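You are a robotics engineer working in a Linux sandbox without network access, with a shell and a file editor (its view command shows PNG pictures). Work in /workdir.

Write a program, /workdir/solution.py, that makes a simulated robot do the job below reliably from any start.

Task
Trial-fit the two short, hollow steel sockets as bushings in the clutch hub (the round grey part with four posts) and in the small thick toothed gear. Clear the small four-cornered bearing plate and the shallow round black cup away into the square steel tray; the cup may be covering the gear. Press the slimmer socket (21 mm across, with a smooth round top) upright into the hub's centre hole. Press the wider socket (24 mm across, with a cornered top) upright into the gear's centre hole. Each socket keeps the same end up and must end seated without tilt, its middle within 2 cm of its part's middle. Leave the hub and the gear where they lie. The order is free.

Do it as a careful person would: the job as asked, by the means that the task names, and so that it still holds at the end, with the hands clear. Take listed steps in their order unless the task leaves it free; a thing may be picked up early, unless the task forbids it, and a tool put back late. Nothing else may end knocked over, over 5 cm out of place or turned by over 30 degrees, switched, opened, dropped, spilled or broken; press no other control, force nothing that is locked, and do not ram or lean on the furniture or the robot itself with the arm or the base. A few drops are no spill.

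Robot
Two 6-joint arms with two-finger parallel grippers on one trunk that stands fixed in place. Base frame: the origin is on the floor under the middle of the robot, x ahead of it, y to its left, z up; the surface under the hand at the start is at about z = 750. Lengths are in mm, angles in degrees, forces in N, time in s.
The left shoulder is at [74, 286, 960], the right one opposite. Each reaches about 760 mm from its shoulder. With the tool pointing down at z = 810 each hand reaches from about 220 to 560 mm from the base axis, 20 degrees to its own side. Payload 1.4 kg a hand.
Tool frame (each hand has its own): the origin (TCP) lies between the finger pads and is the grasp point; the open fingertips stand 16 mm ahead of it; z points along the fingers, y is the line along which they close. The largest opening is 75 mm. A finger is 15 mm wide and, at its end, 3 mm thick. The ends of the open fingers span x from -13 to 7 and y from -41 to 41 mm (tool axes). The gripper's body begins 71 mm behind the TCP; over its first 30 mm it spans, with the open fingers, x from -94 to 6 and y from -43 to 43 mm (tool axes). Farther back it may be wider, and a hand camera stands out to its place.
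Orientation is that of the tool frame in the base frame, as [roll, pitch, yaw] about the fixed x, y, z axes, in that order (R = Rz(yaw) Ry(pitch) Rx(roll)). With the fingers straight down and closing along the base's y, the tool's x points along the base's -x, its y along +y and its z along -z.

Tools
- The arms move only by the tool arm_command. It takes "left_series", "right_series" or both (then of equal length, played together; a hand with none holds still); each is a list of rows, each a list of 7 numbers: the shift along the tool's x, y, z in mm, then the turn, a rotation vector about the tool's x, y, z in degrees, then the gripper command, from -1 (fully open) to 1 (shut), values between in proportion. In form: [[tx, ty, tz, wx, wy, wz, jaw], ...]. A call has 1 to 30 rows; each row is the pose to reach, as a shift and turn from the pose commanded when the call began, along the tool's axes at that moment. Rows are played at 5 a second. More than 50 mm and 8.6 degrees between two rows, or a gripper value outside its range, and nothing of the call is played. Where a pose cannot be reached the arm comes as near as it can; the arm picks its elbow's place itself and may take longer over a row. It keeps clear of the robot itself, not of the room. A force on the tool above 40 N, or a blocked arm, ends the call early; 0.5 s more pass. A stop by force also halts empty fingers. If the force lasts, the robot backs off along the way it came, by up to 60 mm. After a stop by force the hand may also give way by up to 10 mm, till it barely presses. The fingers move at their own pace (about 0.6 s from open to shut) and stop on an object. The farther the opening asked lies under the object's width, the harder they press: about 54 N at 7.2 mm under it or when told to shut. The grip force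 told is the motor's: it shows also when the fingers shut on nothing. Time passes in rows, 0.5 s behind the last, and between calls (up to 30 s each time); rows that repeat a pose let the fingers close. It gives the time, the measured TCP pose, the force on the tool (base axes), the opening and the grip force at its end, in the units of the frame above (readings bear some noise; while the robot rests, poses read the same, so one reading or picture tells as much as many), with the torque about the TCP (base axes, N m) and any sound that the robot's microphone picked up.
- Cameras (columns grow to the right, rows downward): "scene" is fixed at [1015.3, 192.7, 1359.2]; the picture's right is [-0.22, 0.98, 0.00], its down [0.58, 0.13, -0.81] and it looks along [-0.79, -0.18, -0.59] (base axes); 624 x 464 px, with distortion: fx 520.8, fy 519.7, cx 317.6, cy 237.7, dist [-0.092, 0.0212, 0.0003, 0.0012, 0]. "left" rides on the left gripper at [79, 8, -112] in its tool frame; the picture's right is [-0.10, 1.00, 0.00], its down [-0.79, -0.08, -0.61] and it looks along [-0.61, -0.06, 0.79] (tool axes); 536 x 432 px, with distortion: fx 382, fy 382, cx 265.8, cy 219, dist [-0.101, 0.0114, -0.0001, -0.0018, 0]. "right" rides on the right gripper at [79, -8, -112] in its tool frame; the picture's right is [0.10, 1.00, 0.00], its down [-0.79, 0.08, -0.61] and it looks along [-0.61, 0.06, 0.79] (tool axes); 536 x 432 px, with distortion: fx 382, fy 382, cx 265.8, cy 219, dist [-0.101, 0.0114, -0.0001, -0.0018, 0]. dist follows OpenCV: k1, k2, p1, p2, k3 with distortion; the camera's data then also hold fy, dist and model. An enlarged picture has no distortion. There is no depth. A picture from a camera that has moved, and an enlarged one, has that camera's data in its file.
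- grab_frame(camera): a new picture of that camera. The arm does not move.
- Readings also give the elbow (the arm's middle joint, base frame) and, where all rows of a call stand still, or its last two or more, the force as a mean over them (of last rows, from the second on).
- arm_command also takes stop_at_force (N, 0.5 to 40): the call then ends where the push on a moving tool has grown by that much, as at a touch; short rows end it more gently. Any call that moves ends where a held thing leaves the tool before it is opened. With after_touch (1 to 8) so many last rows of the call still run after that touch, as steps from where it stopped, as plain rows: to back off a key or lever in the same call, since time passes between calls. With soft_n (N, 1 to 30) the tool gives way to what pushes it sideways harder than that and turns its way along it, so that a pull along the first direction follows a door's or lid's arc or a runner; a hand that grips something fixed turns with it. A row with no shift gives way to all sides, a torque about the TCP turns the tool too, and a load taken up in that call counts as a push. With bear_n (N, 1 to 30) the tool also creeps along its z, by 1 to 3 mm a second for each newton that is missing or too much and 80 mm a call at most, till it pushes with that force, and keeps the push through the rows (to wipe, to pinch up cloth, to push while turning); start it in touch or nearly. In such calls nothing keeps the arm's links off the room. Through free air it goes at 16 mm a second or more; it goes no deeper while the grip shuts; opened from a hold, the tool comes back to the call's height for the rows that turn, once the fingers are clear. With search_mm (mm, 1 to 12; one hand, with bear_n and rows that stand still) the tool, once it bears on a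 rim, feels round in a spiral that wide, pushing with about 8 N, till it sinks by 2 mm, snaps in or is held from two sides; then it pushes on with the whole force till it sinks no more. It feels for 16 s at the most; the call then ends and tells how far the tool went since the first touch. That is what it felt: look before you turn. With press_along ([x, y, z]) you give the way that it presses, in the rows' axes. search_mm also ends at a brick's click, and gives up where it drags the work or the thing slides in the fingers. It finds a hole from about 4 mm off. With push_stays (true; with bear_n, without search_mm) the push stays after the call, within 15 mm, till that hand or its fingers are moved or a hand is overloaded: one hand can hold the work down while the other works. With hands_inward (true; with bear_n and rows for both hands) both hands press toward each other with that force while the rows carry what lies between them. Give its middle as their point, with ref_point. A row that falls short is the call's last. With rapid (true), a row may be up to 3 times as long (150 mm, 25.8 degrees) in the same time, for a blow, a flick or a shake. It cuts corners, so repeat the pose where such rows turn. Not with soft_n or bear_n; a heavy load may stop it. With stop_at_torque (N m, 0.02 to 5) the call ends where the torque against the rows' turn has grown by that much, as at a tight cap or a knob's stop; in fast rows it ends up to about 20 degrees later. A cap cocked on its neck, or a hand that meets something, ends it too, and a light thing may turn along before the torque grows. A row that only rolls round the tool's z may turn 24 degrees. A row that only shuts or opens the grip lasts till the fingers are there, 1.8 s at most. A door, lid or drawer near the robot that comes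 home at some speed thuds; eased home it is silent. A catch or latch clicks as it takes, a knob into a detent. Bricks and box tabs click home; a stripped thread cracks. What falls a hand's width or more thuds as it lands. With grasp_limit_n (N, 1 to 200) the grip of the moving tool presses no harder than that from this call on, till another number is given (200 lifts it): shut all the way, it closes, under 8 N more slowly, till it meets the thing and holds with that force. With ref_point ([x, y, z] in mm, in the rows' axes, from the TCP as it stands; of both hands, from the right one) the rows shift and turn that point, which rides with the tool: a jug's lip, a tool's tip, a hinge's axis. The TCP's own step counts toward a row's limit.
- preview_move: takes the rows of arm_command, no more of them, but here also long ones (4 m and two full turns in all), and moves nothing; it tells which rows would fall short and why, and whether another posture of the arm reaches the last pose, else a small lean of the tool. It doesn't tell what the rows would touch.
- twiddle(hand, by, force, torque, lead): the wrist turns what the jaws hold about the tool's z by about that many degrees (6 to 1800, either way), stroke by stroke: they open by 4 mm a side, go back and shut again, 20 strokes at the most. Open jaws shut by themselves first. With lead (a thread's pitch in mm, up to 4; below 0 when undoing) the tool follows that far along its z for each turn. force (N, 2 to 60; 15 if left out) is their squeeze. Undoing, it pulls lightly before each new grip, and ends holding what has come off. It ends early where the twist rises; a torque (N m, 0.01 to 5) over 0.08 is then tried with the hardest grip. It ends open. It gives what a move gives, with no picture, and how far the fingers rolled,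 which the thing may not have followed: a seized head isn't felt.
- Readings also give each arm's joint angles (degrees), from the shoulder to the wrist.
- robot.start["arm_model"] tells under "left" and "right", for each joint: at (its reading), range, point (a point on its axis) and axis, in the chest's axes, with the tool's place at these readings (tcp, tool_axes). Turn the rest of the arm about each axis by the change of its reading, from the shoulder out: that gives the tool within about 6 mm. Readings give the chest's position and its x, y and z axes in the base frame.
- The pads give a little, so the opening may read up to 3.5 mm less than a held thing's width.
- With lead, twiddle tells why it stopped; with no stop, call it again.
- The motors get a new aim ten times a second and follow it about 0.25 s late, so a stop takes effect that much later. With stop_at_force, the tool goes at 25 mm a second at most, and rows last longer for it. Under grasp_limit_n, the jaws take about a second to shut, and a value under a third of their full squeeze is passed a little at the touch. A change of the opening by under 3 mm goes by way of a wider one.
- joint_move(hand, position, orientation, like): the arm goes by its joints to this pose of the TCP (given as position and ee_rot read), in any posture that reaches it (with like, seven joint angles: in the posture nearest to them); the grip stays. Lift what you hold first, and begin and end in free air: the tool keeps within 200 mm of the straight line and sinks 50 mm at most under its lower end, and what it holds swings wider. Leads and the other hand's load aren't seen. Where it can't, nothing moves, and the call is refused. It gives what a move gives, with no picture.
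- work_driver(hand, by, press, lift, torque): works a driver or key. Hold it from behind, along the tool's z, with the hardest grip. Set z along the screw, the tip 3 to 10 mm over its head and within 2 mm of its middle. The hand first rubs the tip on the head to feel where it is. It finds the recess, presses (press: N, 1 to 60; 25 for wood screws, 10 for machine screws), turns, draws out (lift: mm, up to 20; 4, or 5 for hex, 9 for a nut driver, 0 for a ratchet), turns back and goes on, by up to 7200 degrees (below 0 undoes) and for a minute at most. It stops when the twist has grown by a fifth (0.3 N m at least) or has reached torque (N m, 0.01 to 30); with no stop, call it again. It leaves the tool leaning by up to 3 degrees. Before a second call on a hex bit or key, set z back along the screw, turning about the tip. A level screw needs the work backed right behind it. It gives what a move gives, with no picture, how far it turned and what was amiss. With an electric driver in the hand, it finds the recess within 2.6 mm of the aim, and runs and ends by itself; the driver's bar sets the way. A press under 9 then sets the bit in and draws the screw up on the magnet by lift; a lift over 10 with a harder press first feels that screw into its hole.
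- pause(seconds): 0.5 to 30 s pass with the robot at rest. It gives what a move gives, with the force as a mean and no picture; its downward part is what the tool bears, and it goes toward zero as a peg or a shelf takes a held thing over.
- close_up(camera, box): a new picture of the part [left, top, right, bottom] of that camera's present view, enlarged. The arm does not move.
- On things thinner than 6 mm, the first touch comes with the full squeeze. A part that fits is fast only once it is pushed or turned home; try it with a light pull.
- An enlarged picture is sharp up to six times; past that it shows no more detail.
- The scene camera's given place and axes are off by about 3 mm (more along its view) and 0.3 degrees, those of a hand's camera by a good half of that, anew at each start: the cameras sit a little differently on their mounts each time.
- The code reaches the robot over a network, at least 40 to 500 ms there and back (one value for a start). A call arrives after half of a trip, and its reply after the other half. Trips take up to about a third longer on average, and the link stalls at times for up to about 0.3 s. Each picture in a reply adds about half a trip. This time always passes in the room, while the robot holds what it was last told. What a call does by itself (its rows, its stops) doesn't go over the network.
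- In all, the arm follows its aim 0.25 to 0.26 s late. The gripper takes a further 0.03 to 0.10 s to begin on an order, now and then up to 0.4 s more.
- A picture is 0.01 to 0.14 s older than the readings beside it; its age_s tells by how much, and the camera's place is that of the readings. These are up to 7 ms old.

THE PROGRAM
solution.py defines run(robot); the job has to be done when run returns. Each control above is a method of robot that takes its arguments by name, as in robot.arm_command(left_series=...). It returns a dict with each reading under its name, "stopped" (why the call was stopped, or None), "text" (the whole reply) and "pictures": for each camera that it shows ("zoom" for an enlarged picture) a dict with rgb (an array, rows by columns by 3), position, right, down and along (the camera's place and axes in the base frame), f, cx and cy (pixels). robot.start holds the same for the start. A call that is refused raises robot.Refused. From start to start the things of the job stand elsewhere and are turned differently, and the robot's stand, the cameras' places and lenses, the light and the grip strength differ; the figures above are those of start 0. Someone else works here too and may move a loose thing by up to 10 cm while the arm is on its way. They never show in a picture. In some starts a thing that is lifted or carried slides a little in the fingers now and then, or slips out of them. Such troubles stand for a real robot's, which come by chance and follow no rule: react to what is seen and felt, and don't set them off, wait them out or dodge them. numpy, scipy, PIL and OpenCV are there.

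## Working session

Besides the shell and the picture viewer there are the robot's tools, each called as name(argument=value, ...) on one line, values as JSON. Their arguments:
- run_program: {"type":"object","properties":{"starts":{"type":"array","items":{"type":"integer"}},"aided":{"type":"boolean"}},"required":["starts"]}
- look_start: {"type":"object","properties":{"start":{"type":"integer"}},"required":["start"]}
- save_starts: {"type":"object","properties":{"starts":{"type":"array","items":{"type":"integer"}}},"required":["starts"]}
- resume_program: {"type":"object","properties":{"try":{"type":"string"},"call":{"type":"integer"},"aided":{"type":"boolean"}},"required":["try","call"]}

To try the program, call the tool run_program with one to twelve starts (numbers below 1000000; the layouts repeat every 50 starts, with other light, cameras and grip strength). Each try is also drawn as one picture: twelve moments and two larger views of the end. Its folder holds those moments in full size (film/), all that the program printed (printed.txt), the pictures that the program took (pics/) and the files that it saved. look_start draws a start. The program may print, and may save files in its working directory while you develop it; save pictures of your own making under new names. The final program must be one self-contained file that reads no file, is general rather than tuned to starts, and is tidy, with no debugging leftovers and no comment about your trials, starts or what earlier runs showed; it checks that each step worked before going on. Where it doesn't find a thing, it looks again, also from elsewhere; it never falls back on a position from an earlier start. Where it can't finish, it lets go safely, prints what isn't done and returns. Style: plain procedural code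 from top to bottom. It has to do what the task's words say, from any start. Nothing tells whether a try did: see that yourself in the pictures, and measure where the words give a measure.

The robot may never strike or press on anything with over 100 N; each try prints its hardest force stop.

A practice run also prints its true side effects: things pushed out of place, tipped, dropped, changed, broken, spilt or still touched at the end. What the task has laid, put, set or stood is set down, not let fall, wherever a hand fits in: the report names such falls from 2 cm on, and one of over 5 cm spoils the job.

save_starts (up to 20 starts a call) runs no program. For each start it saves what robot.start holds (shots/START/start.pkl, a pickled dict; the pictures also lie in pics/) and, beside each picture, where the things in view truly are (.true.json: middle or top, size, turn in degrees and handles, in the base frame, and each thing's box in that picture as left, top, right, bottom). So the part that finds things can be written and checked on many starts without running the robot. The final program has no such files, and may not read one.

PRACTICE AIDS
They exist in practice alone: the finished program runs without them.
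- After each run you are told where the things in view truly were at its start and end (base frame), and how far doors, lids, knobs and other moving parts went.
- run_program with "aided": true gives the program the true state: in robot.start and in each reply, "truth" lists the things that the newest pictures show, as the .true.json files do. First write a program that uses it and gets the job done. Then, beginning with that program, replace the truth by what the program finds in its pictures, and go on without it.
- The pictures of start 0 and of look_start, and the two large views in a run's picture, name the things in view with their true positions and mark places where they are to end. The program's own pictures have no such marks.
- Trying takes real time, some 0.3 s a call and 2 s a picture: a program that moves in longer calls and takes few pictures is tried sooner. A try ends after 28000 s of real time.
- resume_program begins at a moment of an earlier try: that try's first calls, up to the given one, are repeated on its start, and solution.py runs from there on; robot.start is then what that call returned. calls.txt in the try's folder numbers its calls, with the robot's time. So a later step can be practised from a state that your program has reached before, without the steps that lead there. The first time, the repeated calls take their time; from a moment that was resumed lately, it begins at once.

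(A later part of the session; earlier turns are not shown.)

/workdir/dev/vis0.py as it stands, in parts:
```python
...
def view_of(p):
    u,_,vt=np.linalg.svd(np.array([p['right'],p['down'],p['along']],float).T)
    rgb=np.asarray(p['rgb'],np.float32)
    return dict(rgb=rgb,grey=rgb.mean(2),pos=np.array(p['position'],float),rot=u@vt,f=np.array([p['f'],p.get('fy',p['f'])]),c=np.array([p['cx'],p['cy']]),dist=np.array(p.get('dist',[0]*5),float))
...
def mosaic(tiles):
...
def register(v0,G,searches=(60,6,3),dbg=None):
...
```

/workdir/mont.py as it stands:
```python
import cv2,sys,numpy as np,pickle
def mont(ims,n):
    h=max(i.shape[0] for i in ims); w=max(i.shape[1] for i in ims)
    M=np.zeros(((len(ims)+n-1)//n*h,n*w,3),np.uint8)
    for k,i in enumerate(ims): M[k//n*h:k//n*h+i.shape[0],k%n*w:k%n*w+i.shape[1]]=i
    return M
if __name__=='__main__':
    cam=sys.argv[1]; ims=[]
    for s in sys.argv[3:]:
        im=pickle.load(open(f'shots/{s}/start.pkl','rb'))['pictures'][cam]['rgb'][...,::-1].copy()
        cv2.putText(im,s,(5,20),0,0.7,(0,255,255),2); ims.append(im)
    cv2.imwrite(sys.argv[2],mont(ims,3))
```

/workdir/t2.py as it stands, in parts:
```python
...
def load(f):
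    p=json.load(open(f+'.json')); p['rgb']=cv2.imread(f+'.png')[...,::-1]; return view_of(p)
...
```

```bash
cd /workdir; cat > dev/kin2.py <<'E'
import numpy as np, cv2
from scipy.spatial.transform import Rotation
DOWN=np.diag([-1.,1,-1]); WRIST=np.array([-44.,0,-166.4]); BASE={'left':np.array([60,300,960.]),'right':np.array([60,-300,960.])}
L1,L2,L3,L0=264.,252.3,73.7,20.
def rod(v): return cv2.Rodrigues(np.radians(np.asarray(v,float)))[0]
def ik(h,p,R):
    w=p+R@WRIST-BASE[h]; sw=np.arctan2(w[1],w[0])
    pitch,side,roll=Rotation.from_matrix(rod([0,0,-np.degrees(sw)])@R@DOWN).as_euler('YXZ')
    out=np.hypot(w[0],w[1])-L0+L3*np.sin(pitch); up=w[2]+L3*np.cos(pitch)
    el=np.arccos(np.clip((out**2+up**2-L1**2-L2**2)/(2*L1*L2),-1,1))
    sh=np.arctan2(out,up)-np.arctan2(L2*np.sin(el),L1+L2*np.cos(el))
    return np.degrees([sw,sh,el,np.pi+pitch-sh-el,side,roll])
E
python3 -c "
import sys; sys.path.insert(0,'dev')
import cv2,pickle
from vis0 import *
from kin2 import ik
from mont import mont
D=pickle.load(open('runs/006_start0/data.pkl','rb'))
cv2.imwrite('v/a.png',mont([s[k]['rgb'][...,::-1]*1 for k in (1,2) for s in D['side'][2:]],2))
G,raw=mosaic([view_of(p) for p in D['tiles']])
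for q,R,r,pic in D['ramp']:
    if pic is None: continue
    p=np.array(r['right_position']); Q=Rotation.from_euler('xyz',r['right_ee_rot'],degrees=True).as_matrix()
    v=view_of(pic); w=register(v,G); dR=w['rot']@v['rot'].T; tcp=w['pos']+dR@(p-v['pos'])
    a=rod([0,0,-30])
    print((a@q).round(0),'err',(a@(p-q)).round(1),'lead',ik('right',q,R)-ik('right',p,Q),'true',(a@(tcp-p)).round(1))
print(ik('right',p,Q),r['right_joint angles'])
"
```

```text
[ 273. -294.  850.] err [1.5 0.3 0.8] lead [-0.3   1.74 -2.33  2.69  0.46 -0.4 ] true [-7.6 14.2  0.2]
[ 277. -294.  850.] err [ 1.5 -0.4  0.5] lead [-0.2   1.64 -2.27  2.63  0.47 -0.4 ] true [-7.7 14.5  0.2]
[ 281. -294.  850.] err [ 1.2 -0.3  0.1] lead [-0.2   1.78 -2.6   2.93  0.46 -0.4 ] true [-7.5 14.4  0. ]
[ 277. -294.  850.] err [ 3.7 -0.6 -0.6] lead [-0.17  1.   -1.48  2.39  0.47 -0.43] true [-7.4 14.5 -0.1]
[ 273. -294.  850.] err [ 2.  -0.7 -4.7] lead [-0.16  0.16 -1.23  2.08  0.48 -0.44] true [-7.8 14.2 -0.5]
[ 269. -294.  850.] err [ 1.1 -1.  -5.2] lead [-0.11  0.11 -1.3   2.    0.49 -0.39] true [-7.8 14.6 -0.3]
[ 265. -294.  850.] err [ 1.5 -0.1 -4.9] lead [-0.25  0.24 -1.4   2.17  0.48 -0.35] true [-7.7 14.1 -0.4]
[ 261. -294.  850.] err [ 1.2 -0.8 -5.7] lead [-0.14  0.04 -1.32  2.08  0.49 -0.36] true [-7.8 14.1 -0.3]
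[ 257. -294.  850.] err [ 0.9 -0.4 -4.8] lead [-0.21  0.26 -1.43  2.08  0.48 -0.39] true [-7.9 13.8 -0.1]
[ 261. -294.  850.] err [-0.1 -0.4 -3.5] lead [-0.19  0.95 -2.16  2.52  0.48 -0.31] true [-7.8 13.8  0. ]
[ 265. -294.  850.] err [ 1.3 -0.6  0.1] lead [-0.16  1.6  -2.24  2.65  0.47 -0.34] true [-7.6 14.3  0.2]
[ 269. -294.  850.] err [ 1.5 -0.8 -0.7] lead [-0.14  1.6  -2.44  2.95  0.47 -0.36] true [-7.6 14.3  0.2]
[ 269. -290.  850.] err [ 1.6 -2.7 -0.1] lead [ 0.14  1.55 -2.22  2.68  0.48 -0.54] true [-7.5 12.9  0.2]
[ 269. -286.  850.] err [ 1.5 -3.   0. ] lead [ 0.21  1.66 -2.36  2.8   0.4  -0.61] true [-7.7 12.9  0. ]
[ 269. -282.  850.] err [ 1.8 -3.2  0. ] lead [ 0.25  1.6  -2.26  2.76  0.42 -0.55] true [-7.6 12.9 -0. ]
[ 269. -286.  850.] err [ 1.7 -1.   0.1] lead [-0.03  1.62 -2.27  2.75  0.42 -0.07] true [-7.8 14.7 -0. ]
[ 269. -290.  850.] err [1.8 0.5 0. ] lead [-0.23  1.5  -2.12  2.62  0.41  0.23] true [-7.7 15.  -0. ]
[ 269. -294.  850.] err [1.8 0.6 0. ] lead [-0.29  1.5  -2.12  2.62  0.49  0.19] true [-7.7 14.6  0.1]
[ 269. -298.  850.] err [ 1.9  0.3 -0.1] lead [-0.25  1.47 -2.1   2.64  0.47  0.15] true [-7.7 14.5  0.2]
[ 269. -302.  850.] err [ 1.7  0.3 -0.2] lead [-0.23  1.52 -2.2   2.69  0.45  0.23] true [-7.7 14.3  0.2]
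[ 269. -306.  850.] err [ 1.5  0.3 -0.2] lead [-0.23  1.47 -2.13  2.58  0.43  0.13] true [-7.6 14.   0.3]
[ 269. -302.  850.] err [ 1.8 -2.1  0.1] lead [ 0.07  1.42 -1.97  2.47  0.43 -0.37] true [-7.7 12.2  0.2]
[ 269. -298.  850.] err [ 1.5 -2.8 -0.1] lead [ 0.16  1.46 -2.09  2.55  0.44 -0.56] true [-7.7 12.4  0.1]
[ 269. -294.  850.] err [ 1.7 -3.  -0.1] lead [ 0.19  1.41 -2.01  2.51  0.46 -0.49] true [-7.8 12.4  0.2]
[ 269. -294.  854.] err [ 0.3 -2.6 -3. ] lead [ 0.14  1.12 -2.3   2.68  0.47 -0.44] true [-7.8 12.9 -0.3]
[ 269. -294.  858.] err [-0.2 -2.6 -5.1] lead [ 0.14  0.82 -2.35  2.74  0.48 -0.44] true [-7.6 12.9  0. ]
[ 269. -294.  862.] err [ 0.  -2.2 -6.5] lead [ 0.12  0.59 -2.32  2.84  0.38 -0.42] true [-7.7 12.7 -0.3]
[ 269. -294.  858.] err [ 0.5 -2.1 -2.7] lead [ 0.07  0.84 -1.81  2.18  0.48 -0.37] true [-7.8 12.9 -0.1]
[ 269. -294.  854.] err [ 2.6 -1.9  0.1] lead [ 0.03  1.16 -1.56  2.21  0.47 -0.33] true [-7.3 12.8  0.1]
[ 269. -294.  850.] err [ 3.2 -2.1  2.2] lead [ 0.06  1.47 -1.53  2.16  0.47 -0.36] true [-7.7 12.8  0. ]
[ 269. -294.  846.] err [ 4.1 -2.3  3.7] lead [ 0.09  1.58 -1.32  2.05  0.46 -0.39] true [-7.4 12.8  0.3]
[ 269. -294.  842.] err [ 3.9 -1.8  3.3] lead [ 0.03  1.5  -1.31  2.02  0.47 -0.32] true [-7.6 12.7  0.1]
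[ 269. -294.  838.] err [ 3.7 -1.9  3.6] lead [ 0.04  1.57 -1.36  1.99  0.46 -0.34] true [-7.6 12.9  0.4]
[ 269. -294.  842.] err [ 3.4 -2.1 -0.4] lead [ 0.07  1.22 -1.76  2.65  0.47 -0.36] true [-7.7 12.9  0. ]
[ 269. -294.  846.] err [ 0.9 -1.9 -4. ] lead [ 0.08  0.9  -2.2   2.81  0.38 -0.38] true [-7.7 12.6 -0.2]
[ 269. -294.  850.] err [-0.7 -2.  -6.6] lead [ 0.1   0.57 -2.36  2.8   0.38 -0.4 ] true [-7.7 12.5 -0.3]
[ 479. -297.  850.] err [1.7 1.1 9.4] lead [-0.17  2.7  -3.61  2.92  0.26  0.16] true [-8.6 14.1  6.2]
[ 483. -297.  850.] err [2.7 0.9 8.6] lead [-0.15  2.65 -3.78  3.24  0.25  0.14] true [-8.8 14.2  5.9]
[ 487. -297.  850.] err [ 2.5  1.  10.2] lead [-0.16  3.17 -4.5   3.53  0.25  0.15] true [-9.7 14.5  5.5]
[ 483. -297.  850.] err [2.5 1.1 4. ] lead [-0.17  1.64 -2.7   2.56  0.27  0.16] true [-8.9 14.7  5.3]
[ 479. -297.  850.] err [ 0.   1.1 -3.6] lead [-0.18  0.79 -2.47  2.19  0.28  0.16] true [-8.3 13.8  5.1]
[ 475. -297.  850.] err [-0.7  1.  -4.2] lead [-0.17  0.93 -2.87  2.44  0.32  0.24] true [-8.3 14.2  5.3]
[ 471. -297.  850.] err [-0.2  1.4 -3.9] lead [-0.21  0.66 -2.28  2.12  0.29  0.19] true [-8.  13.9  5.2]
[ 467. -297.  850.] err [ 0.   1.4 -4.1] lead [-0.21  0.52 -2.05  2.04  0.29  0.19] true [-8.1 13.6  5.3]
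[ 463. -297.  850.] err [-0.   0.4 -4.2] lead [-0.11  0.47 -1.98  2.02  0.29  0.19] true [-8.  14.3  5. ]
[ 467. -297.  850.] err [0.7 0.8 2.3] lead [-0.15  1.66 -3.    2.75  0.26  0.14] true [-8.1 13.5  6.1]
[ 471. -297.  850.] err [1.9 1.1 8.6] lead [-0.21  2.5  -3.38  2.98  0.38  0.2 ] true [-8.4 13.9  6.5]
[ 475. -297.  850.] err [2.1 0.9 9.1] lead [-0.15  2.54 -3.38  2.94  0.25  0.14] true [-8.6 13.9  6.4]
[ 475. -293.  850.] err [ 1.9 -1.1  9.4] lead [ 0.06  2.61 -3.44  2.93  0.11 -0.14] true [-8.4 11.8  6. ]
[ 475. -289.  850.] err [ 2.3 -2.   8.9] lead [ 0.17  2.45 -3.25  2.9   0.02 -0.32] true [-8.3 11.7  6.2]
[ 475. -285.  850.] err [ 2.3 -1.   8.9] lead [ 0.13  2.46 -3.27  2.91 -0.2  -0.38] true [-8.4 11.7  6.1]
[ 475. -289.  850.] err [2.4 1.1 8.8] lead [-0.11  2.42 -3.23  2.91 -0.05 -0.08] true [-8.3 13.8  6.1]
[ 475. -293.  850.] err [2.6 2.3 8.5] lead [-0.24  2.35 -3.17  2.92  0.11  0.22] true [-8.5 14.8  6.1]
[ 475. -297.  850.] err [2.5 1.9 8.4] lead [-0.24  2.39 -3.26  2.97  0.25  0.31] true [-8.4 14.4  6.6]
[ 475. -301.  850.] err [2.5 0.9 8.5] lead [-0.19  2.41 -3.28  2.97  0.46  0.36] true [-8.3 14.1  6.1]
[ 475. -305.  850.] err [2.6 0.9 8.5] lead [-0.2   2.36 -3.18  2.93  0.45  0.38] true [-8.4 14.   6.3]
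[ 475. -309.  850.] err [2.4 1.3 8.4] lead [-0.26  2.47 -3.42  3.06  0.51  0.35] true [-8.6 14.1  6.2]
[ 475. -305.  850.] err [ 2.6 -1.1  8.5] lead [ 0.01  2.35 -3.17  2.93  0.34  0.02] true [-8.3 12.4  6.5]
[ 475. -301.  850.] err [ 2.4 -3.   8.6] lead [ 0.23  2.4  -3.24  2.94  0.15 -0.35] true [-8.3 11.3  6.1]
[ 475. -297.  850.] err [ 2.5 -1.9  8.4] lead [ 0.17  2.37 -3.23  2.95 -0.06 -0.4 ] true [-8.4 11.5  6.3]
[ 475. -297.  854.] err [ 1.3 -1.5  4.7] lead [ 0.12  2.31 -3.84  3.34  0.02 -0.26] true [-8.5 11.7  5.9]
[ 475. -297.  858.] err [ 1.2 -1.5  2.3] lead [ 0.16  2.2  -4.15  3.65 -0.15 -0.39] true [-8.4 11.4  5.9]
[ 475. -297.  862.] err [ 0.1 -1.7 -0.6] lead [ 0.18  2.18 -4.68  3.9  -0.15 -0.41] true [-8.5 12.1  5.5]
[ 475. -297.  858.] err [ 0.3 -1.5  3.4] lead [ 0.17  2.13 -3.67  2.94 -0.15 -0.4 ] true [-8.3 11.8  5.7]
[ 475. -297.  854.] err [ 1.3 -1.3  7.5] lead [ 0.14  2.23 -3.02  2.5  -0.14 -0.37] true [-8.2 11.9  6.1]
[ 475. -297.  850.] err [ 1.9 -1.5  9.8] lead [ 0.16  2.32 -2.74  2.32 -0.15 -0.38] true [-8.3 12.   6. ]
[ 475. -297.  846.] err [ 2.3 -1.3 11.4] lead [ 0.11  2.52 -2.83  2.41 -0.03 -0.34] true [-8.2 12.   6.1]
[ 475. -297.  842.] err [ 3.1 -1.  12.2] lead [ 0.08  2.38 -2.4   2.23 -0.02 -0.31] true [-8.3 11.5  6.2]
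[ 475. -297.  838.] err [ 3.9 -1.2 12.2] lead [ 0.13  1.96 -1.59  1.73 -0.14 -0.36] true [-8.4 11.9  6.4]
[ 475. -297.  842.] err [ 3.6 -1.2  7.7] lead [ 0.12  1.79 -2.26  2.47 -0.14 -0.35] true [-8.3 11.7  6.3]
[ 475. -297.  846.] err [ 2.6 -0.9  3.8] lead [ 0.09  1.77 -3.05  3.08 -0.07 -0.24] true [-8.2 11.6  5.7]
[ 475. -297.  850.] err [ 0.4 -1.1 -0.8] lead [ 0.1   1.6  -3.58  3.18 -0.06 -0.26] true [-8.7 12.1  5.6]
[29.09 57.77 36.9  56.13  0.44  0.97] [29.1, 57.7, 0.0, 50.7, 42.4, 89.6, -1.0]
```

View /workdir/v/a.png

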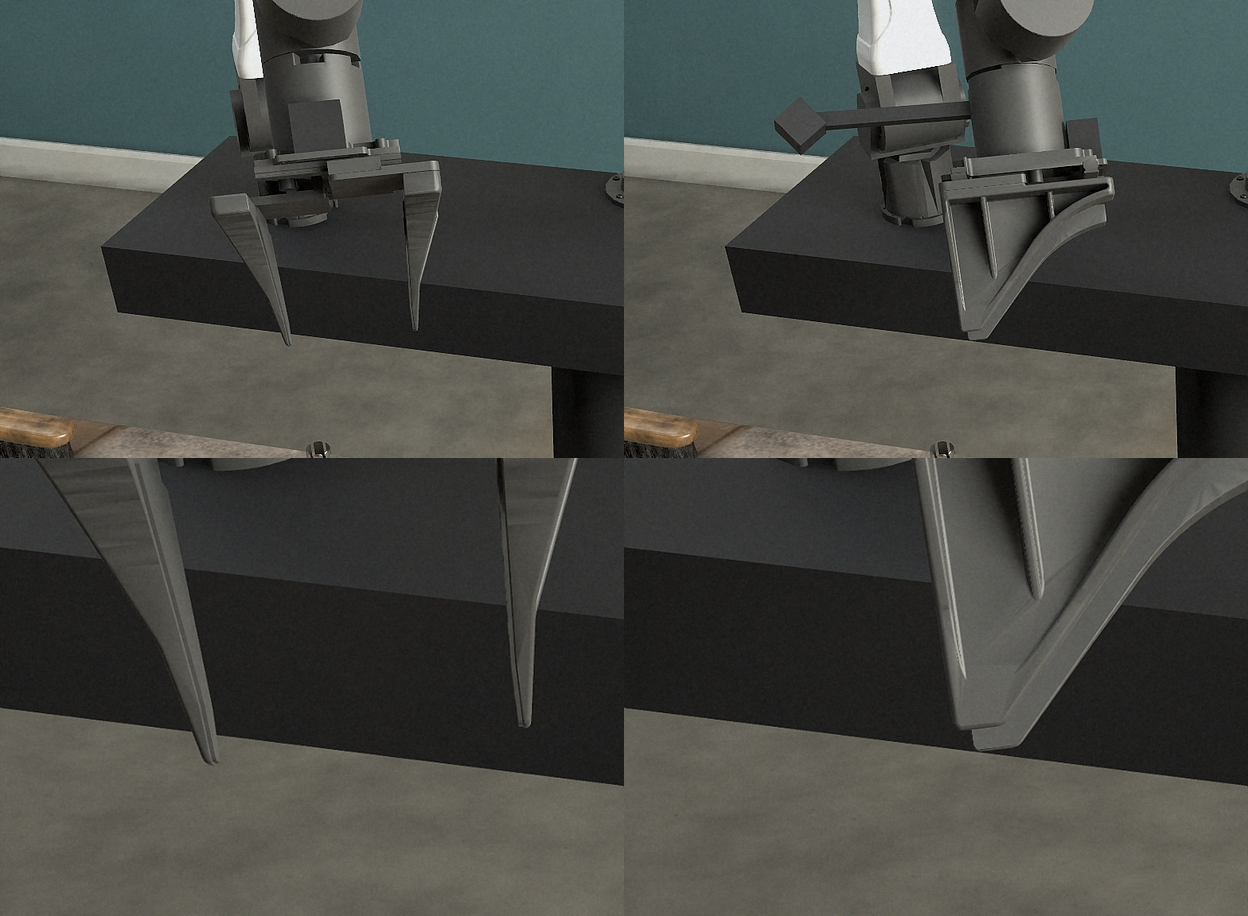

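```bash
cd /workdir; mkdir -p src; cat > src/10_vision.py <<'E'
import cv2
import numpy as np
from scipy.optimize import least_squares
from scipy.spatial.transform import Rotation

TABLE = 750.0
UP = np.array([0.0, 0.0, 1.0])
HANDS = ("left", "right")
BASE = {"left": np.array([60.0, 300.0, 960.0]), "right": np.array([60.0, -300.0, 960.0])}


# ---------------------------------------------------------------- geometry

def turn(vector):
    """Rotation matrix of a rotation vector in degrees."""
    return cv2.Rodrigues(np.radians(np.asarray(vector, float)))[0]


def turn_vector(rot):
    return Rotation.from_matrix(rot).as_rotvec(degrees=True)


def norm(vectors):
    return np.linalg.norm(vectors, axis=-1)


def unit(vectors):
    return vectors / (norm(vectors)[..., None] + 1e-9)


def bearing(vector):
    return np.degrees(np.arctan2(vector[1], vector[0]))


def wrap(angle, period):
    return (angle + period / 2) % period - period / 2


def nudged(thing, change):
    """A copy of a camera or part, shifted by change[:3] and turned by change[3:]."""
    return dict(thing, pos=thing["pos"] + change[:3], rot=turn(change[3:]) @ thing["rot"])


# ---------------------------------------------------------------- cameras

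def view_of(picture):
    u, _, vt = np.linalg.svd(np.array([picture["right"], picture["down"], picture["along"]], float).T)
    return {"rgb": np.asarray(picture["rgb"], np.float32),
            "pos": np.array(picture["position"], float), "rot": u @ vt,
            "f": np.array([picture["f"], picture.get("fy", picture["f"])], float),
            "c": np.array([picture["cx"], picture["cy"]], float),
            "dist": np.array(picture.get("dist", np.zeros(5)), float)}


def project(view, points):
    local = (np.asarray(points, float) - view["pos"]) @ view["rot"]
    depth = np.maximum(local[..., 2], 1.0)
    x, y = np.clip(local[..., 0] / depth, -1.5, 1.5), np.clip(local[..., 1] / depth, -1.5, 1.5)
    if view["dist"].any():
        k1, k2, p1, p2, k3 = view["dist"]
        r2 = x * x + y * y
        gain = 1 + r2 * (k1 + r2 * (k2 + r2 * k3))
        x, y = (x * gain + 2 * p1 * x * y + p2 * (r2 + 2 * x * x),
                y * gain + p1 * (r2 + 2 * y * y) + 2 * p2 * x * y)
    return np.stack([x, y], -1) * view["f"] + view["c"]


def on_level(view, pixels, z):
    """Where the rays through these pixels meet the horizontal plane at height z."""
    lens = np.array([[view["f"][0], 0, view["c"][0]], [0, view["f"][1], view["c"][1]], [0, 0, 1]])
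    flat = cv2.undistortPoints(np.asarray(pixels, float).reshape(-1, 1, 2), lens, view["dist"])[:, 0]
    rays = np.c_[flat, np.ones(len(flat))] @ view["rot"].T
    return view["pos"] + rays * ((z - view["pos"][2]) / np.minimum(rays[:, 2:], -0.05))


def in_picture(view, pixels, border=3):
    size = np.array(view["rgb"].shape[1::-1])
    return ((pixels >= border) & (pixels < size - 1 - border)).all(-1)


def sample(image, pixels):
    return cv2.remap(image, pixels.astype(np.float32), None, cv2.INTER_LINEAR, borderMode=cv2.BORDER_REPLICATE)


def blur(image, sigma):
    return cv2.GaussianBlur(image, (0, 0), sigma)


def top_view(view, image, corner, shape, cell, z):
    """The plane at height z as seen from straight above (rows along x), and where it is in view."""
    points = np.empty((*shape, 3))
    points[..., 0] = corner[0] + cell * np.arange(shape[0])[:, None]
    points[..., 1] = corner[1] + cell * np.arange(shape[1])
    points[..., 2] = z
    pixels = project(view, points)
    return sample(image, pixels), in_picture(view, pixels)


def stitched(tiles):
    """One large picture from overlapping enlargements of a fixed camera."""
    f = np.mean([tile["f"][0] for tile in tiles])
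    size = np.array(tiles[0]["rgb"].shape[1::-1])
    low = np.min([-tile["c"] / tile["f"] for tile in tiles], 0) * f
    high = np.max([(size - tile["c"]) / tile["f"] for tile in tiles], 0) * f
    ramps = [np.minimum(np.arange(n), np.arange(n)[::-1]).clip(0, 40) for n in size]
    feather = np.outer(ramps[1], ramps[0]).astype(np.float32)[..., None]
    total = 0
    for tile in tiles:
        scale = f / tile["f"]
        place = np.c_[np.diag(scale), -tile["c"] * scale - low]
        total = total + cv2.warpAffine(np.dstack([tile["rgb"] * feather, feather]), place, (high - low).astype(int))
    return dict(tiles[0], rgb=total[..., :3] / (total[..., 3:] + 1e-6), f=np.array([f, f]), c=-low)


# ---------------------------------------------------------------- locating a camera by the bench's grain

MAP_CORNER = np.array([-50.0, -850.0])
MAP_CELL = 0.75
MAP_SHAPE = np.array([1400, 2260])


def grain(view, corner, shape):
    """The fine mottling of the bench top, freed of shading."""
    grey, seen = top_view(view, blur(view["rgb"].mean(2), 0.6), corner, shape, MAP_CELL, TABLE)
    weight = seen.astype(np.float32)
    fine, coarse = (blur(np.log(grey + 12) * weight, s) / (blur(weight, s) + 1e-6) for s in (1.2, 5.3))
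    return np.tanh((fine - coarse) / 0.05) * weight


def peak_offset(before, peak, after):
    return 0.5 * (after - before) / np.maximum(2 * peak - before - after, 1e-6)


def grain_matches(view, chart, search, stride):
    """Pixels of the view, and the places on the chart that show the same patch of bench."""
    half = 18
    middle = on_level(view, [[view["c"][0], 100]], TABLE)[0, :2]
    span = min(1.2 * (view["pos"][2] - TABLE) + 80, 280)
    low, high = (np.clip((middle + s - MAP_CORNER) / MAP_CELL, search, MAP_SHAPE - search).astype(int)
                 for s in (-span, span))
    found = []
    if (high - low).min() > 2 * half:
        seen = grain(view, MAP_CORNER + low * MAP_CELL, high - low)
        for i in range(half, seen.shape[0] - half, stride):
            for j in range(half, seen.shape[1] - half, stride):
                patch = seen[i - half:i + half + 1, j - half:j + half + 1]
                if np.count_nonzero(patch) < 0.99 * patch.size:
                    continue
                row, col, wide = low[0] + i, low[1] + j, half + search
                fit = cv2.matchTemplate(chart[row - wide:row + wide + 1, col - wide:col + wide + 1], patch,
                                        cv2.TM_CCOEFF_NORMED)
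                _, best, _, (q, p) = cv2.minMaxLoc(fit)
                if best > 0.5 and 0 < min(p, q) and max(p, q) < 2 * search:
                    found.append([row, col, row - search + p + peak_offset(*fit[p - 1:p + 2, q]),
                                  col - search + q + peak_offset(*fit[p, q - 1:q + 2])])
    places = MAP_CORNER + np.reshape(found, (-1, 2, 2)) * MAP_CELL
    places = np.concatenate([places, np.full((len(places), 2, 1), TABLE)], -1)
    return places[:, 0], places[:, 1]


def located(view, chart, searches):
    """The view with its camera where the bench's grain shows it to be, or None."""
    change = np.zeros(6)
    for search in searches:
        guess = nudged(view, change)
        expected, places = grain_matches(guess, chart, search, 26 if search > 10 else 16)
        if len(places) < 12:
            return None
        if search > 10:
            keep = cv2.findHomography(expected[:, :2], places[:, :2], cv2.RANSAC, 2.0)[1].ravel() > 0
            expected, places = expected[keep], places[keep]
        pixels = project(guess, expected)

        def misfit(x):
            return np.r_[(project(nudged(view, x), places) - pixels).ravel(), x / 50]

        change = least_squares(misfit, change, loss="soft_l1", f_scale=0.5).x
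        change = least_squares(misfit, change, loss="cauchy", f_scale=0.25).x
    agreeing = (norm(misfit(change)[:-6].reshape(-1, 2)) < 0.8).sum()
    return dict(nudged(view, change), agreeing=agreeing) if agreeing >= 30 and norm(change[3:]) < 14 else None


# ---------------------------------------------------------------- the parts' edges

def ring(radius, z, near_side=False, middle=(0, 0)):
    """Rows of [point, tangent, flag]; flagged edges show only on the side that faces the camera."""
    a = np.linspace(0, 2 * np.pi, int(np.clip(6 * radius, 24, 150)), endpoint=False)
    zero = 0 * a
    return np.c_[middle[0] + radius * np.cos(a), middle[1] + radius * np.sin(a), zero + z,
                 -np.sin(a), np.cos(a), zero, zero + near_side]


def line(start, end, count):
    tangent = unit(np.subtract(end, start).astype(float))
    return np.c_[np.linspace(start, end, count), np.tile(tangent, (count, 1)), np.zeros(count)]


def all_round(edges, times):
    spins = [turn([0, 0, 360 * k / times]).T for k in range(times)]
    return np.vstack([np.c_[edges[:, :3] @ spin, edges[:, 3:6] @ spin, edges[:, 6]] for spin in spins])


SOCKET_RADIUS = 9.2
EDGES = {
    "hub": np.vstack([ring(12.6, 18), ring(37.2, 21), ring(51.3, 5.5), ring(55.6, 5.5)]),
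    "cup": np.vstack([ring(27.9, 13.5), ring(24.5, 13.5), ring(11, 7.5), ring(6, 7.5)]),
    "gear": np.vstack([ring(27.9, 13.5)]),
    "plate": np.vstack([ring(9.6, 11), ring(13.4, 11), ring(15.6, 11),
                        all_round(np.vstack([line([26.2, -17, 5], [26.2, 17, 5], 30),
                                             ring(5.9, 5, middle=(17.5, 17.5)),
                                             ring(3.3, 5, middle=(17.5, 17.5))]), 4)]),
    "tray": all_round(line([84, -68, 39], [84, 68, 39], 70), 4),
    "stool": np.vstack([ring(55, 167)]),
    "socket": np.vstack([ring(SOCKET_RADIUS, 26.3), ring(SOCKET_RADIUS, 0.7, True), ring(SOCKET_RADIUS, 9.5, True)]),
}
YAWS = {"plate": np.arange(0, 90, 4.0), "tray": np.arange(0, 90, 2.0)}


def outline(view, part):
    """Points and tangents of those edges of the part that face the camera."""
    edges = EDGES[part["kind"]]
    eye = (view["pos"] - part["pos"]) @ part["rot"]
    facing = (np.cross(edges[:, 3:6], UP) * (eye - edges[:, :3])).sum(1) > 0
    edges = edges[facing | (edges[:, 6] == 0)]
    if part["kind"] == "socket":
        flank = SOCKET_RADIUS * unit(np.cross(eye, UP))
        count = int(2 + 24 * norm(unit(eye)[:2]))
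        edges = np.vstack([edges] + [line(s * flank + 2 * UP, s * flank + 25 * UP, count) for s in (-1, 1)])
    return part["pos"] + edges[:, :3] @ part["rot"].T, edges[:, 3:6] @ part["rot"].T


def edge_field(rgb, sigma):
    """Edge directions as doubled-angle vectors, and their squared strength, over all three colours."""
    logs = blur(np.log(rgb + 12), sigma)
    gx, gy = cv2.Scharr(logs, -1, 1, 0) / 32, cv2.Scharr(logs, -1, 0, 1) / 32
    mean = np.full((1, 3), 1 / 3, np.float32)
    xx, yy, xy = (cv2.transform(product, mean) for product in (gx * gx, gy * gy, gx * gy))
    return np.dstack([xx - yy, 2 * xy, xx + yy])


def candidates(view, kind, low, high, count, foot=TABLE):
    """The places between the corners low and high where the picture's edges best match the part's."""
    cell = 1.5 if kind in ("tray", "stool") else 0.7
    edges = EDGES[kind][EDGES[kind][:, 6] == 0]
    half = int(norm(edges[:, :2]).max() / cell) + 3
    corner = np.asarray(low[:2]) - half * cell
    shape = ((np.asarray(high[:2]) - low[:2]) / cell).astype(int) + 2 * half + 1
    pixels_per_cell = cell * view["f"][0] / norm(view["pos"] - np.r_[corner + shape * cell / 2, foot])
    image = blur(view["rgb"], 0.4 * pixels_per_cell)
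    fields = {}
    for z in np.unique(edges[:, 2]):
        rgb, seen = top_view(view, image, corner, shape, cell, foot + z)
        field = edge_field(rgb, 0.5)
        fields[z] = [blur(field[..., k] * seen / (field[..., 2] + 0.04 ** 2), 0.7) for k in (0, 1)]
    best, best_yaw = np.full(shape, -1, np.float32), np.zeros(shape, np.float32)
    for yaw in YAWS.get(kind, [0.0]):
        spin = turn([0, 0, yaw]).T
        cells = np.round(edges[:, :3] @ spin / cell).astype(int) + half
        tx, ty, _ = (edges[:, 3:6] @ spin).T
        match = 0
        for z, field in fields.items():
            for layer, weight in zip(field, (tx * tx - ty * ty, -2 * tx * ty)):
                kernel = np.zeros((2 * half + 1, 2 * half + 1), np.float32)
                np.add.at(kernel, (cells[:, 0], cells[:, 1]), weight * (edges[:, 2] == z) / len(edges))
                match = match + cv2.filter2D(layer, -1, kernel)
        best_yaw[match > best] = yaw
        best = np.maximum(best, match)
    best, best_yaw = best[half:-half, half:-half].copy(), best_yaw[half:-half, half:-half]
    found = []
    for _ in range(count):
        _, match, _, (j, i) = cv2.minMaxLoc(best)
        if match > 0.1:
            found.append({"kind": kind, "pos": np.array([low[0] + i * cell, low[1] + j * cell, foot]),
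                          "rot": turn([0, 0, best_yaw[i, j]]), "match": match})
        cv2.circle(best, (j, i), max(3, half // 5), -1, -1)
    return found


def edge_profiles(view, part, offsets):
    """For each visible model point: its pixel, its normal, and the edge strength across it."""
    if "field" not in view:
        view["field"] = edge_field(view["rgb"], 0.9)
    points, tangents = outline(view, part)
    pixels = project(view, points)
    normals = unit(project(view, points + 0.1 * tangents) - pixels) @ [[0, 1], [-1, 0]]
    keep = in_picture(view, pixels)
    if "hidden" in view:
        keep &= sample(view["hidden"], pixels[None])[0] == 0
    field = sample(view["field"], pixels[:, None] + normals[:, None] * offsets[:, None])
    nx, ny = normals.T[..., None]
    across = field[..., 0] * (nx * nx - ny * ny) + field[..., 1] * 2 * nx * ny
    return points[keep], pixels[keep], normals[keep], across[keep], field[keep, :, 2], keep.mean()


def fitted(views, part, freedom=None):
    """The part moved onto the pictures' edges, with a score from 0 to 1 for how well they agree.

    freedom tells how far each of the six coordinates may be expected to change."""
    if freedom is None:
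        freedom = [5, 5, 0, 0, 0, 5 * (part["kind"] in YAWS)]
    x = np.zeros(6)
    for reach in (1.6, 1.0, 0.6):
        now = nudged(part, x * freedom)
        terms = []
        for view in views:
            scale = view["f"][0] / norm(part["pos"] - view["pos"])
            offsets = np.linspace(-1, 1, 17) * max(reach * scale, 2.0)
            points, pixels, normals, across, power, _ = edge_profiles(view, now, offsets)
            strength = across / np.sqrt(power + 1e-6)
            rows, k = np.arange(len(points)), strength[:, 1:-1].argmax(1) + 1
            peak = strength[rows, k].clip(0)
            fine = peak_offset(strength[rows, k - 1], peak, strength[rows, k + 1]).clip(-1, 1)
            targets = pixels + normals * (offsets[k] + fine * (offsets[1] - offsets[0]))[:, None]
            terms.append((view, (points - now["pos"]) @ now["rot"], targets,
                          normals * (peak / (peak + 0.02) / scale)[:, None]))

        def misfit(x):
            moved = nudged(part, x * freedom)
            return np.concatenate([0.3 * x] + [
                ((project(view, moved["pos"] + local @ moved["rot"].T) - targets) * weights).sum(1)
                for view, local, targets, weights in terms])

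        x = least_squares(misfit, x, loss="soft_l1", f_scale=0.1).x
    part = nudged(part, x * freedom)
    scores = []
    for view in views:
        scale = view["f"][0] / norm(part["pos"] - view["pos"])
        _, _, _, across, power, shown = edge_profiles(view, part, np.linspace(-1, 1, 5) * max(0.3 * scale, 0.7))
        scores.append((across / (power + 0.02 ** 2)).max(1).mean() if shown > 0.3 else 0.0)
    return dict(part, score=float(np.mean(scores)))
E
cat > dev/util.py <<'E'
import pickle,json,time,sys,glob,os
from mont import mont
np.set_printoptions(precision=2,suppress=True,linewidth=200)
NAMES={'clutch lifter plate':'plate','steel soaking tray':'tray','socket21':'slim','socket24':'wide','clutch hub':'hub','oil spinner cup':'cup','primary drive gear':'gear','low round stool':'stool'}
def truth(tr):
    T={}
    for t in tr:
        n=t['name']
        if n=='socket': n+=str(int(t['size'][0]))
        if n in NAMES: T[NAMES[n]]=t
    return T
def loadpic(f):
    f=f.replace('.png',''); p=json.load(open(f+'.json')); p['rgb']=cv2.imread(f+'.png')[...,::-1]; return view_of(p)
def draw(view,part,size=400,text='',pts=True):
    P,_=outline(view,part); px=project(view,P); c=(px.max(0)+px.min(0))/2; h=(px.max(0)-px.min(0)).max()*0.7+5
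    s=size/2/h; M=np.array([[s,0,size/2-c[0]*s],[0,s,size/2-c[1]*s]])
    im=cv2.warpAffine(view['rgb'],M,(size,size),flags=cv2.INTER_CUBIC)
    im=np.ascontiguousarray((255*(im.clip(0,255)/255)**0.7).astype(np.uint8)[...,::-1])
    if pts:
        for p in (px-c)*s+size/2: cv2.circle(im,tuple(np.round(p*8).astype(int)),6,(0,255,0),-1,cv2.LINE_AA,3)
    cv2.putText(im,text,(3,14),0,0.45,(0,255,255),1)
    return im
E
cat > t4.py <<'E'
exec(open('src/10_vision.py').read()); exec(open('dev/util.py').read())
ims=[]
for run in sys.argv[1:]:
    D=pickle.load(open(run+'/data.pkl','rb')); T=truth(D['start']['truth'])
    V=stitched([view_of(p) for p in D['tiles']])
    for k,foot in(('hub',750),('cup',764.8),('plate',750),('tray',750),('stool',750),('socket',750)):
        t=time.time(); C=candidates(V,k,np.array([150,-600]),np.array([800,600]),12 if k=='socket' else 3,foot); t=time.time()-t
        F=[fitted([V],c) for c in C]
        print(k,T.get(k,{}).get('centre'),'%.1fs'%t,' '.join('(%.0f %.0f m%.2f s%.2f)'%(*f['pos'][:2],f['match'],f['score']) for f in F))
        ims.append(draw(V,F[0],310))
    print(T['slim']['centre'],T['wide']['centre'])
cv2.imwrite('v/a.png',mont(ims,6))
E
python3 t4.py runs/005_start1 runs/005_start5 runs/006_start0
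```

```text
hub [560.0, 80.0, 766.0] 1.0s (558 72 m0.71 s0.90) (543 62 m0.27 s0.44) (559 62 m0.26 s0.48)
cup [460.0, -60.0, 772.0] 0.5s (458 -69 m0.82 s0.93) (455 -68 m0.40 s0.77) (461 -68 m0.36 s0.71)
plate [650.0, 69.0, 756.0] 5.6s (648 61 m0.76 s0.96) (559 72 m0.38 s0.57) (647 56 m0.28 s0.45)
tray [408.0, 279.0, 770.0] 1.8s (405 271 m0.91 s0.99) (424 258 m0.48 s0.52) (396 431 m0.47 s0.45)
stool None 0.1s (664 398 m0.74 s0.88) (599 328 m0.37 s0.39) (633 293 m0.36 s0.35)
socket None 0.4s (462 125 m0.94 s0.97) (645 63 m0.89 s0.88) (543 95 m0.84 s0.88) (535 59 m0.76 s0.93) (570 53 m0.73 s0.67) (534 59 m0.72 s0.88) (462 125 m0.71 s0.97) (542 94 m0.70 s0.81) (717 -12 m0.66 s0.58) (535 59 m0.65 s0.93) (533 61 m0.65 s0.76) (544 94 m0.62 s0.92)
[464.0, 134.0, 764.0] [364.0, -118.0, 764.0]
hub [414.0, -286.0, 766.0] 1.0s (422 -284 m0.76 s0.91) (417 -275 m0.30 s0.56) (409 -282 m0.26 s0.47)
cup [247.0, -332.0, 772.0] 0.6s (255 -331 m0.78 s0.93) (255 -327 m0.35 s0.76) (475 -372 m0.33 s0.54)
plate [473.0, -375.0, 756.0] 5.8s (481 -373 m0.79 s0.95) (422 -284 m0.27 s0.50) (428 -294 m0.25 s0.45)
tray [460.0, -57.0, 770.0] 1.7s (466 -55 m0.81 s0.99) (445 -53 m0.56 s0.70) (255 11 m0.43 s0.50)
stool None 0.1s (729 -148 m0.69 s0.90) (525 -525 m0.39 s0.48) (621 -118 m0.39 s0.49)
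socket None 0.3s (478 -368 m0.90 s0.73) (380 -197 m0.83 s0.77) (199 81 m0.63 s0.84) (479 -371 m0.63 s0.80) (479 -371 m0.61 s0.80) (481 -368 m0.60 s0.72) (395 -274 m0.57 s0.56) (477 -368 m0.56 s0.73) (426 -255 m0.55 s0.53) (235 -446 m0.55 s0.68) (199 81 m0.54 s0.84) (478 -368 m0.54 s0.73)
[373.0, -199.0, 764.0] [227.0, -446.0, 764.0]
hub [429.0, -39.0, 766.0] 1.0s (421 -39 m0.66 s0.82) (412 -34 m0.22 s0.47) (427 -50 m0.20 s0.39)
cup [410.0, -160.0, 772.0] 0.5s (400 -161 m0.78 s0.94) (603 -29 m0.38 s0.54) (469 -22 m0.35 s0.52)
plate [600.0, -31.0, 756.0] 5.7s (593 -32 m0.78 s0.91) (392 -170 m0.28 s0.50) (597 -28 m0.28 s0.46)
tray [378.0, 172.0, 770.0] 1.7s (370 172 m0.75 s0.88) (405 195 m0.59 s0.65) (386 149 m0.50 s0.56)
stool [616.0, 303.0, 833.0] 0.1s (611 304 m0.72 s0.92) (534 177 m0.45 s0.46) (697 237 m0.37 s0.30)
socket None 0.3s (604 -26 m0.90 s0.58) (604 -26 m0.68 s0.58) (600 -28 m0.65 s0.51) (600 -28 m0.63 s0.51) (408 -158 m0.61 s0.19) (681 -101 m0.58 s0.43) (604 -26 m0.58 s0.58) (604 -26 m0.56 s0.58) (601 -24 m0.55 s0.53) (407 -160 m0.55 s0.27) (678 -133 m0.54 s0.78) (601 -24 m0.53 s0.53)
[286.0, -55.0, 764.0] [291.0, -195.0, 764.0]
```

View /workdir/v/a.png

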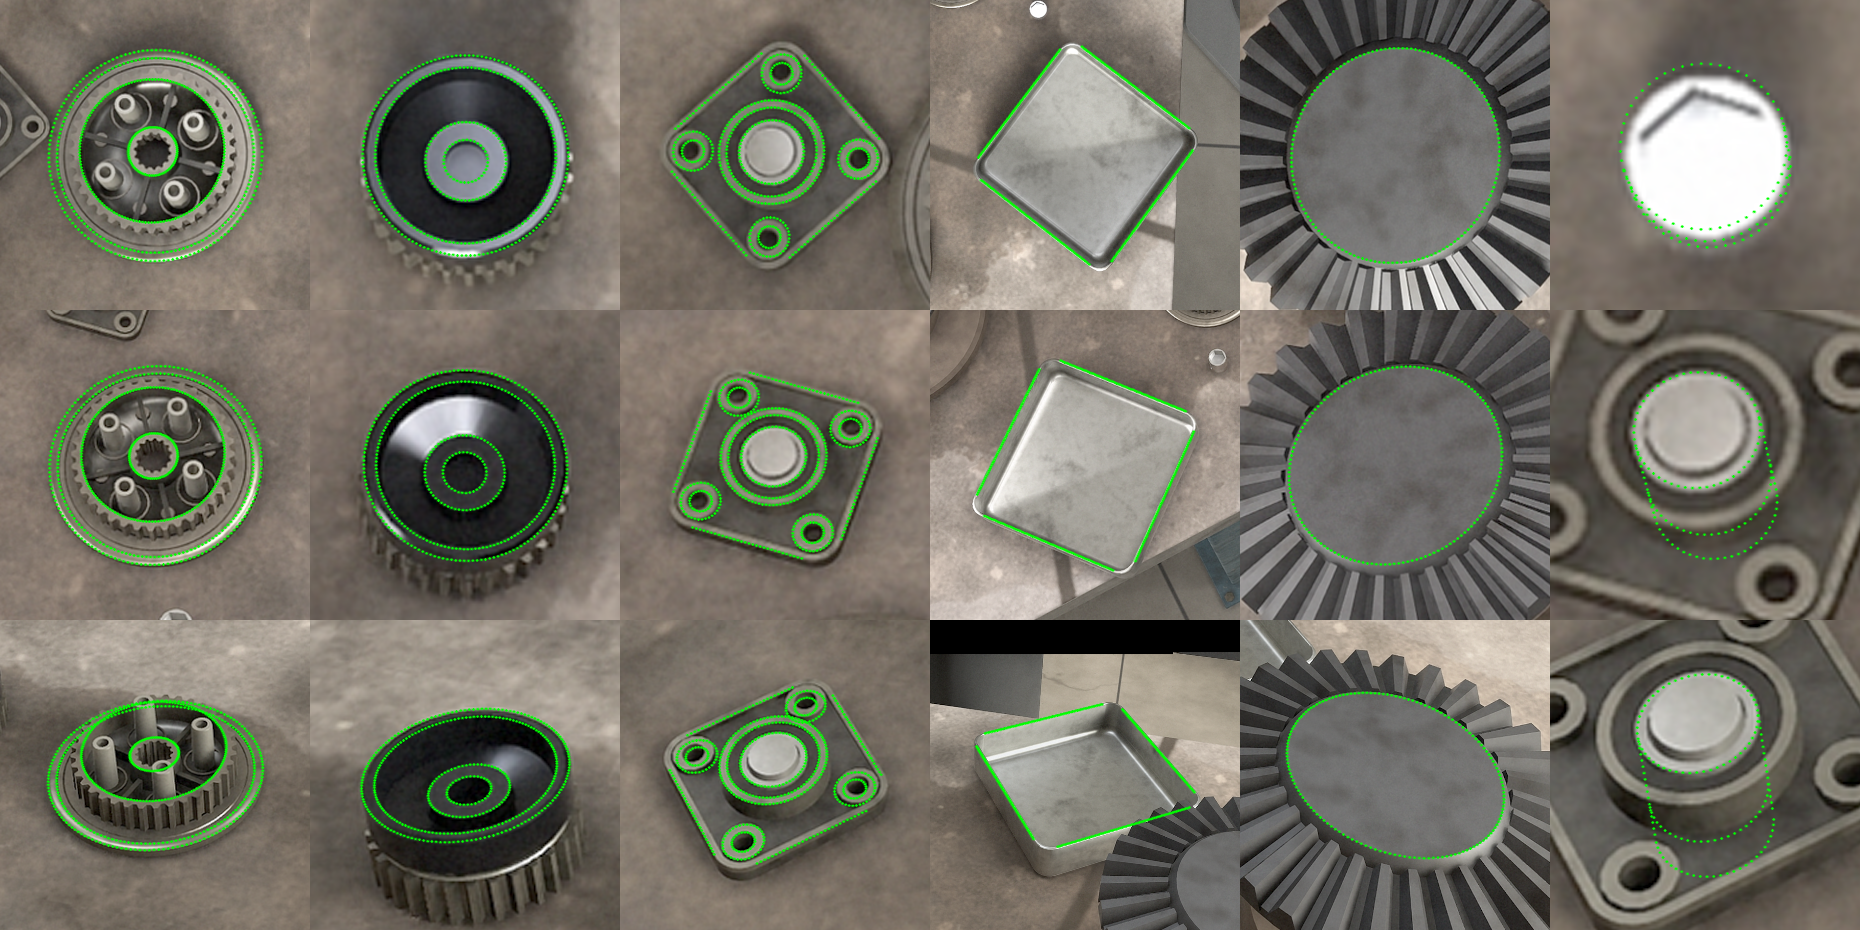

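```bash
cd /workdir; cat > t5.py <<'E'
exec(open('src/10_vision.py').read()); exec(open('dev/util.py').read())
def toolpose(r,h): return np.array(r[h+'_position']),Rotation.from_euler('xyz',r[h+'_ee_rot'],degrees=True).as_matrix()
def fingers(gap,p):
    out=[]
    for s in(-1,1):
        y=lambda d: s*(gap/2+d)
        out+=[line([6,y(0),16],[-5,y(0),16],20),line([-9,y(p[0]),13],[-30,y(p[1]),-14],25),line([7,y(p[2]),14],[7,y(p[3]),-12],25),line([7,y(0.5),p[4]],[7,y(2.5),p[4]],10)]
    return np.vstack(out)
p=[0,0,3.3,7.5,16]
ims=[]
for run in('runs/005_start1',):
    D=pickle.load(open(run+'/data.pkl','rb'))
    for H in D['hand']:
        h=H['h']
        if H['n']=='jaw' and 40<H['r'][h+'_finger_gap']<60:
            v=view_of(H['z']); EDGES['f']=fingers(H['r'][h+'_finger_gap'],p); pos,rot=toolpose(H['r'],h)
            f=dict(kind='f',pos=pos,rot=rot)
            for k in range(4): f=fitted([v],f,[3,3,3,0,0,0])
            print(h,(f['pos']-pos)@rot,f['score'],(v['pos']-pos)@rot,H['r'][h+'_finger_gap']); ims.append(draw(v,f,930)[150:780])
cv2.imwrite('v/a.png',mont(ims,2))
E
python3 t5.py
```

```text
left [-3.07 -0.02  1.9 ] 0.9146808356640023 [  78.96    6.69 -112.72] 52.8
right [ 0.16 -1.45 -2.96] 0.8991212816024825 [  77.73   -8.65 -112.6 ] 51.9
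```

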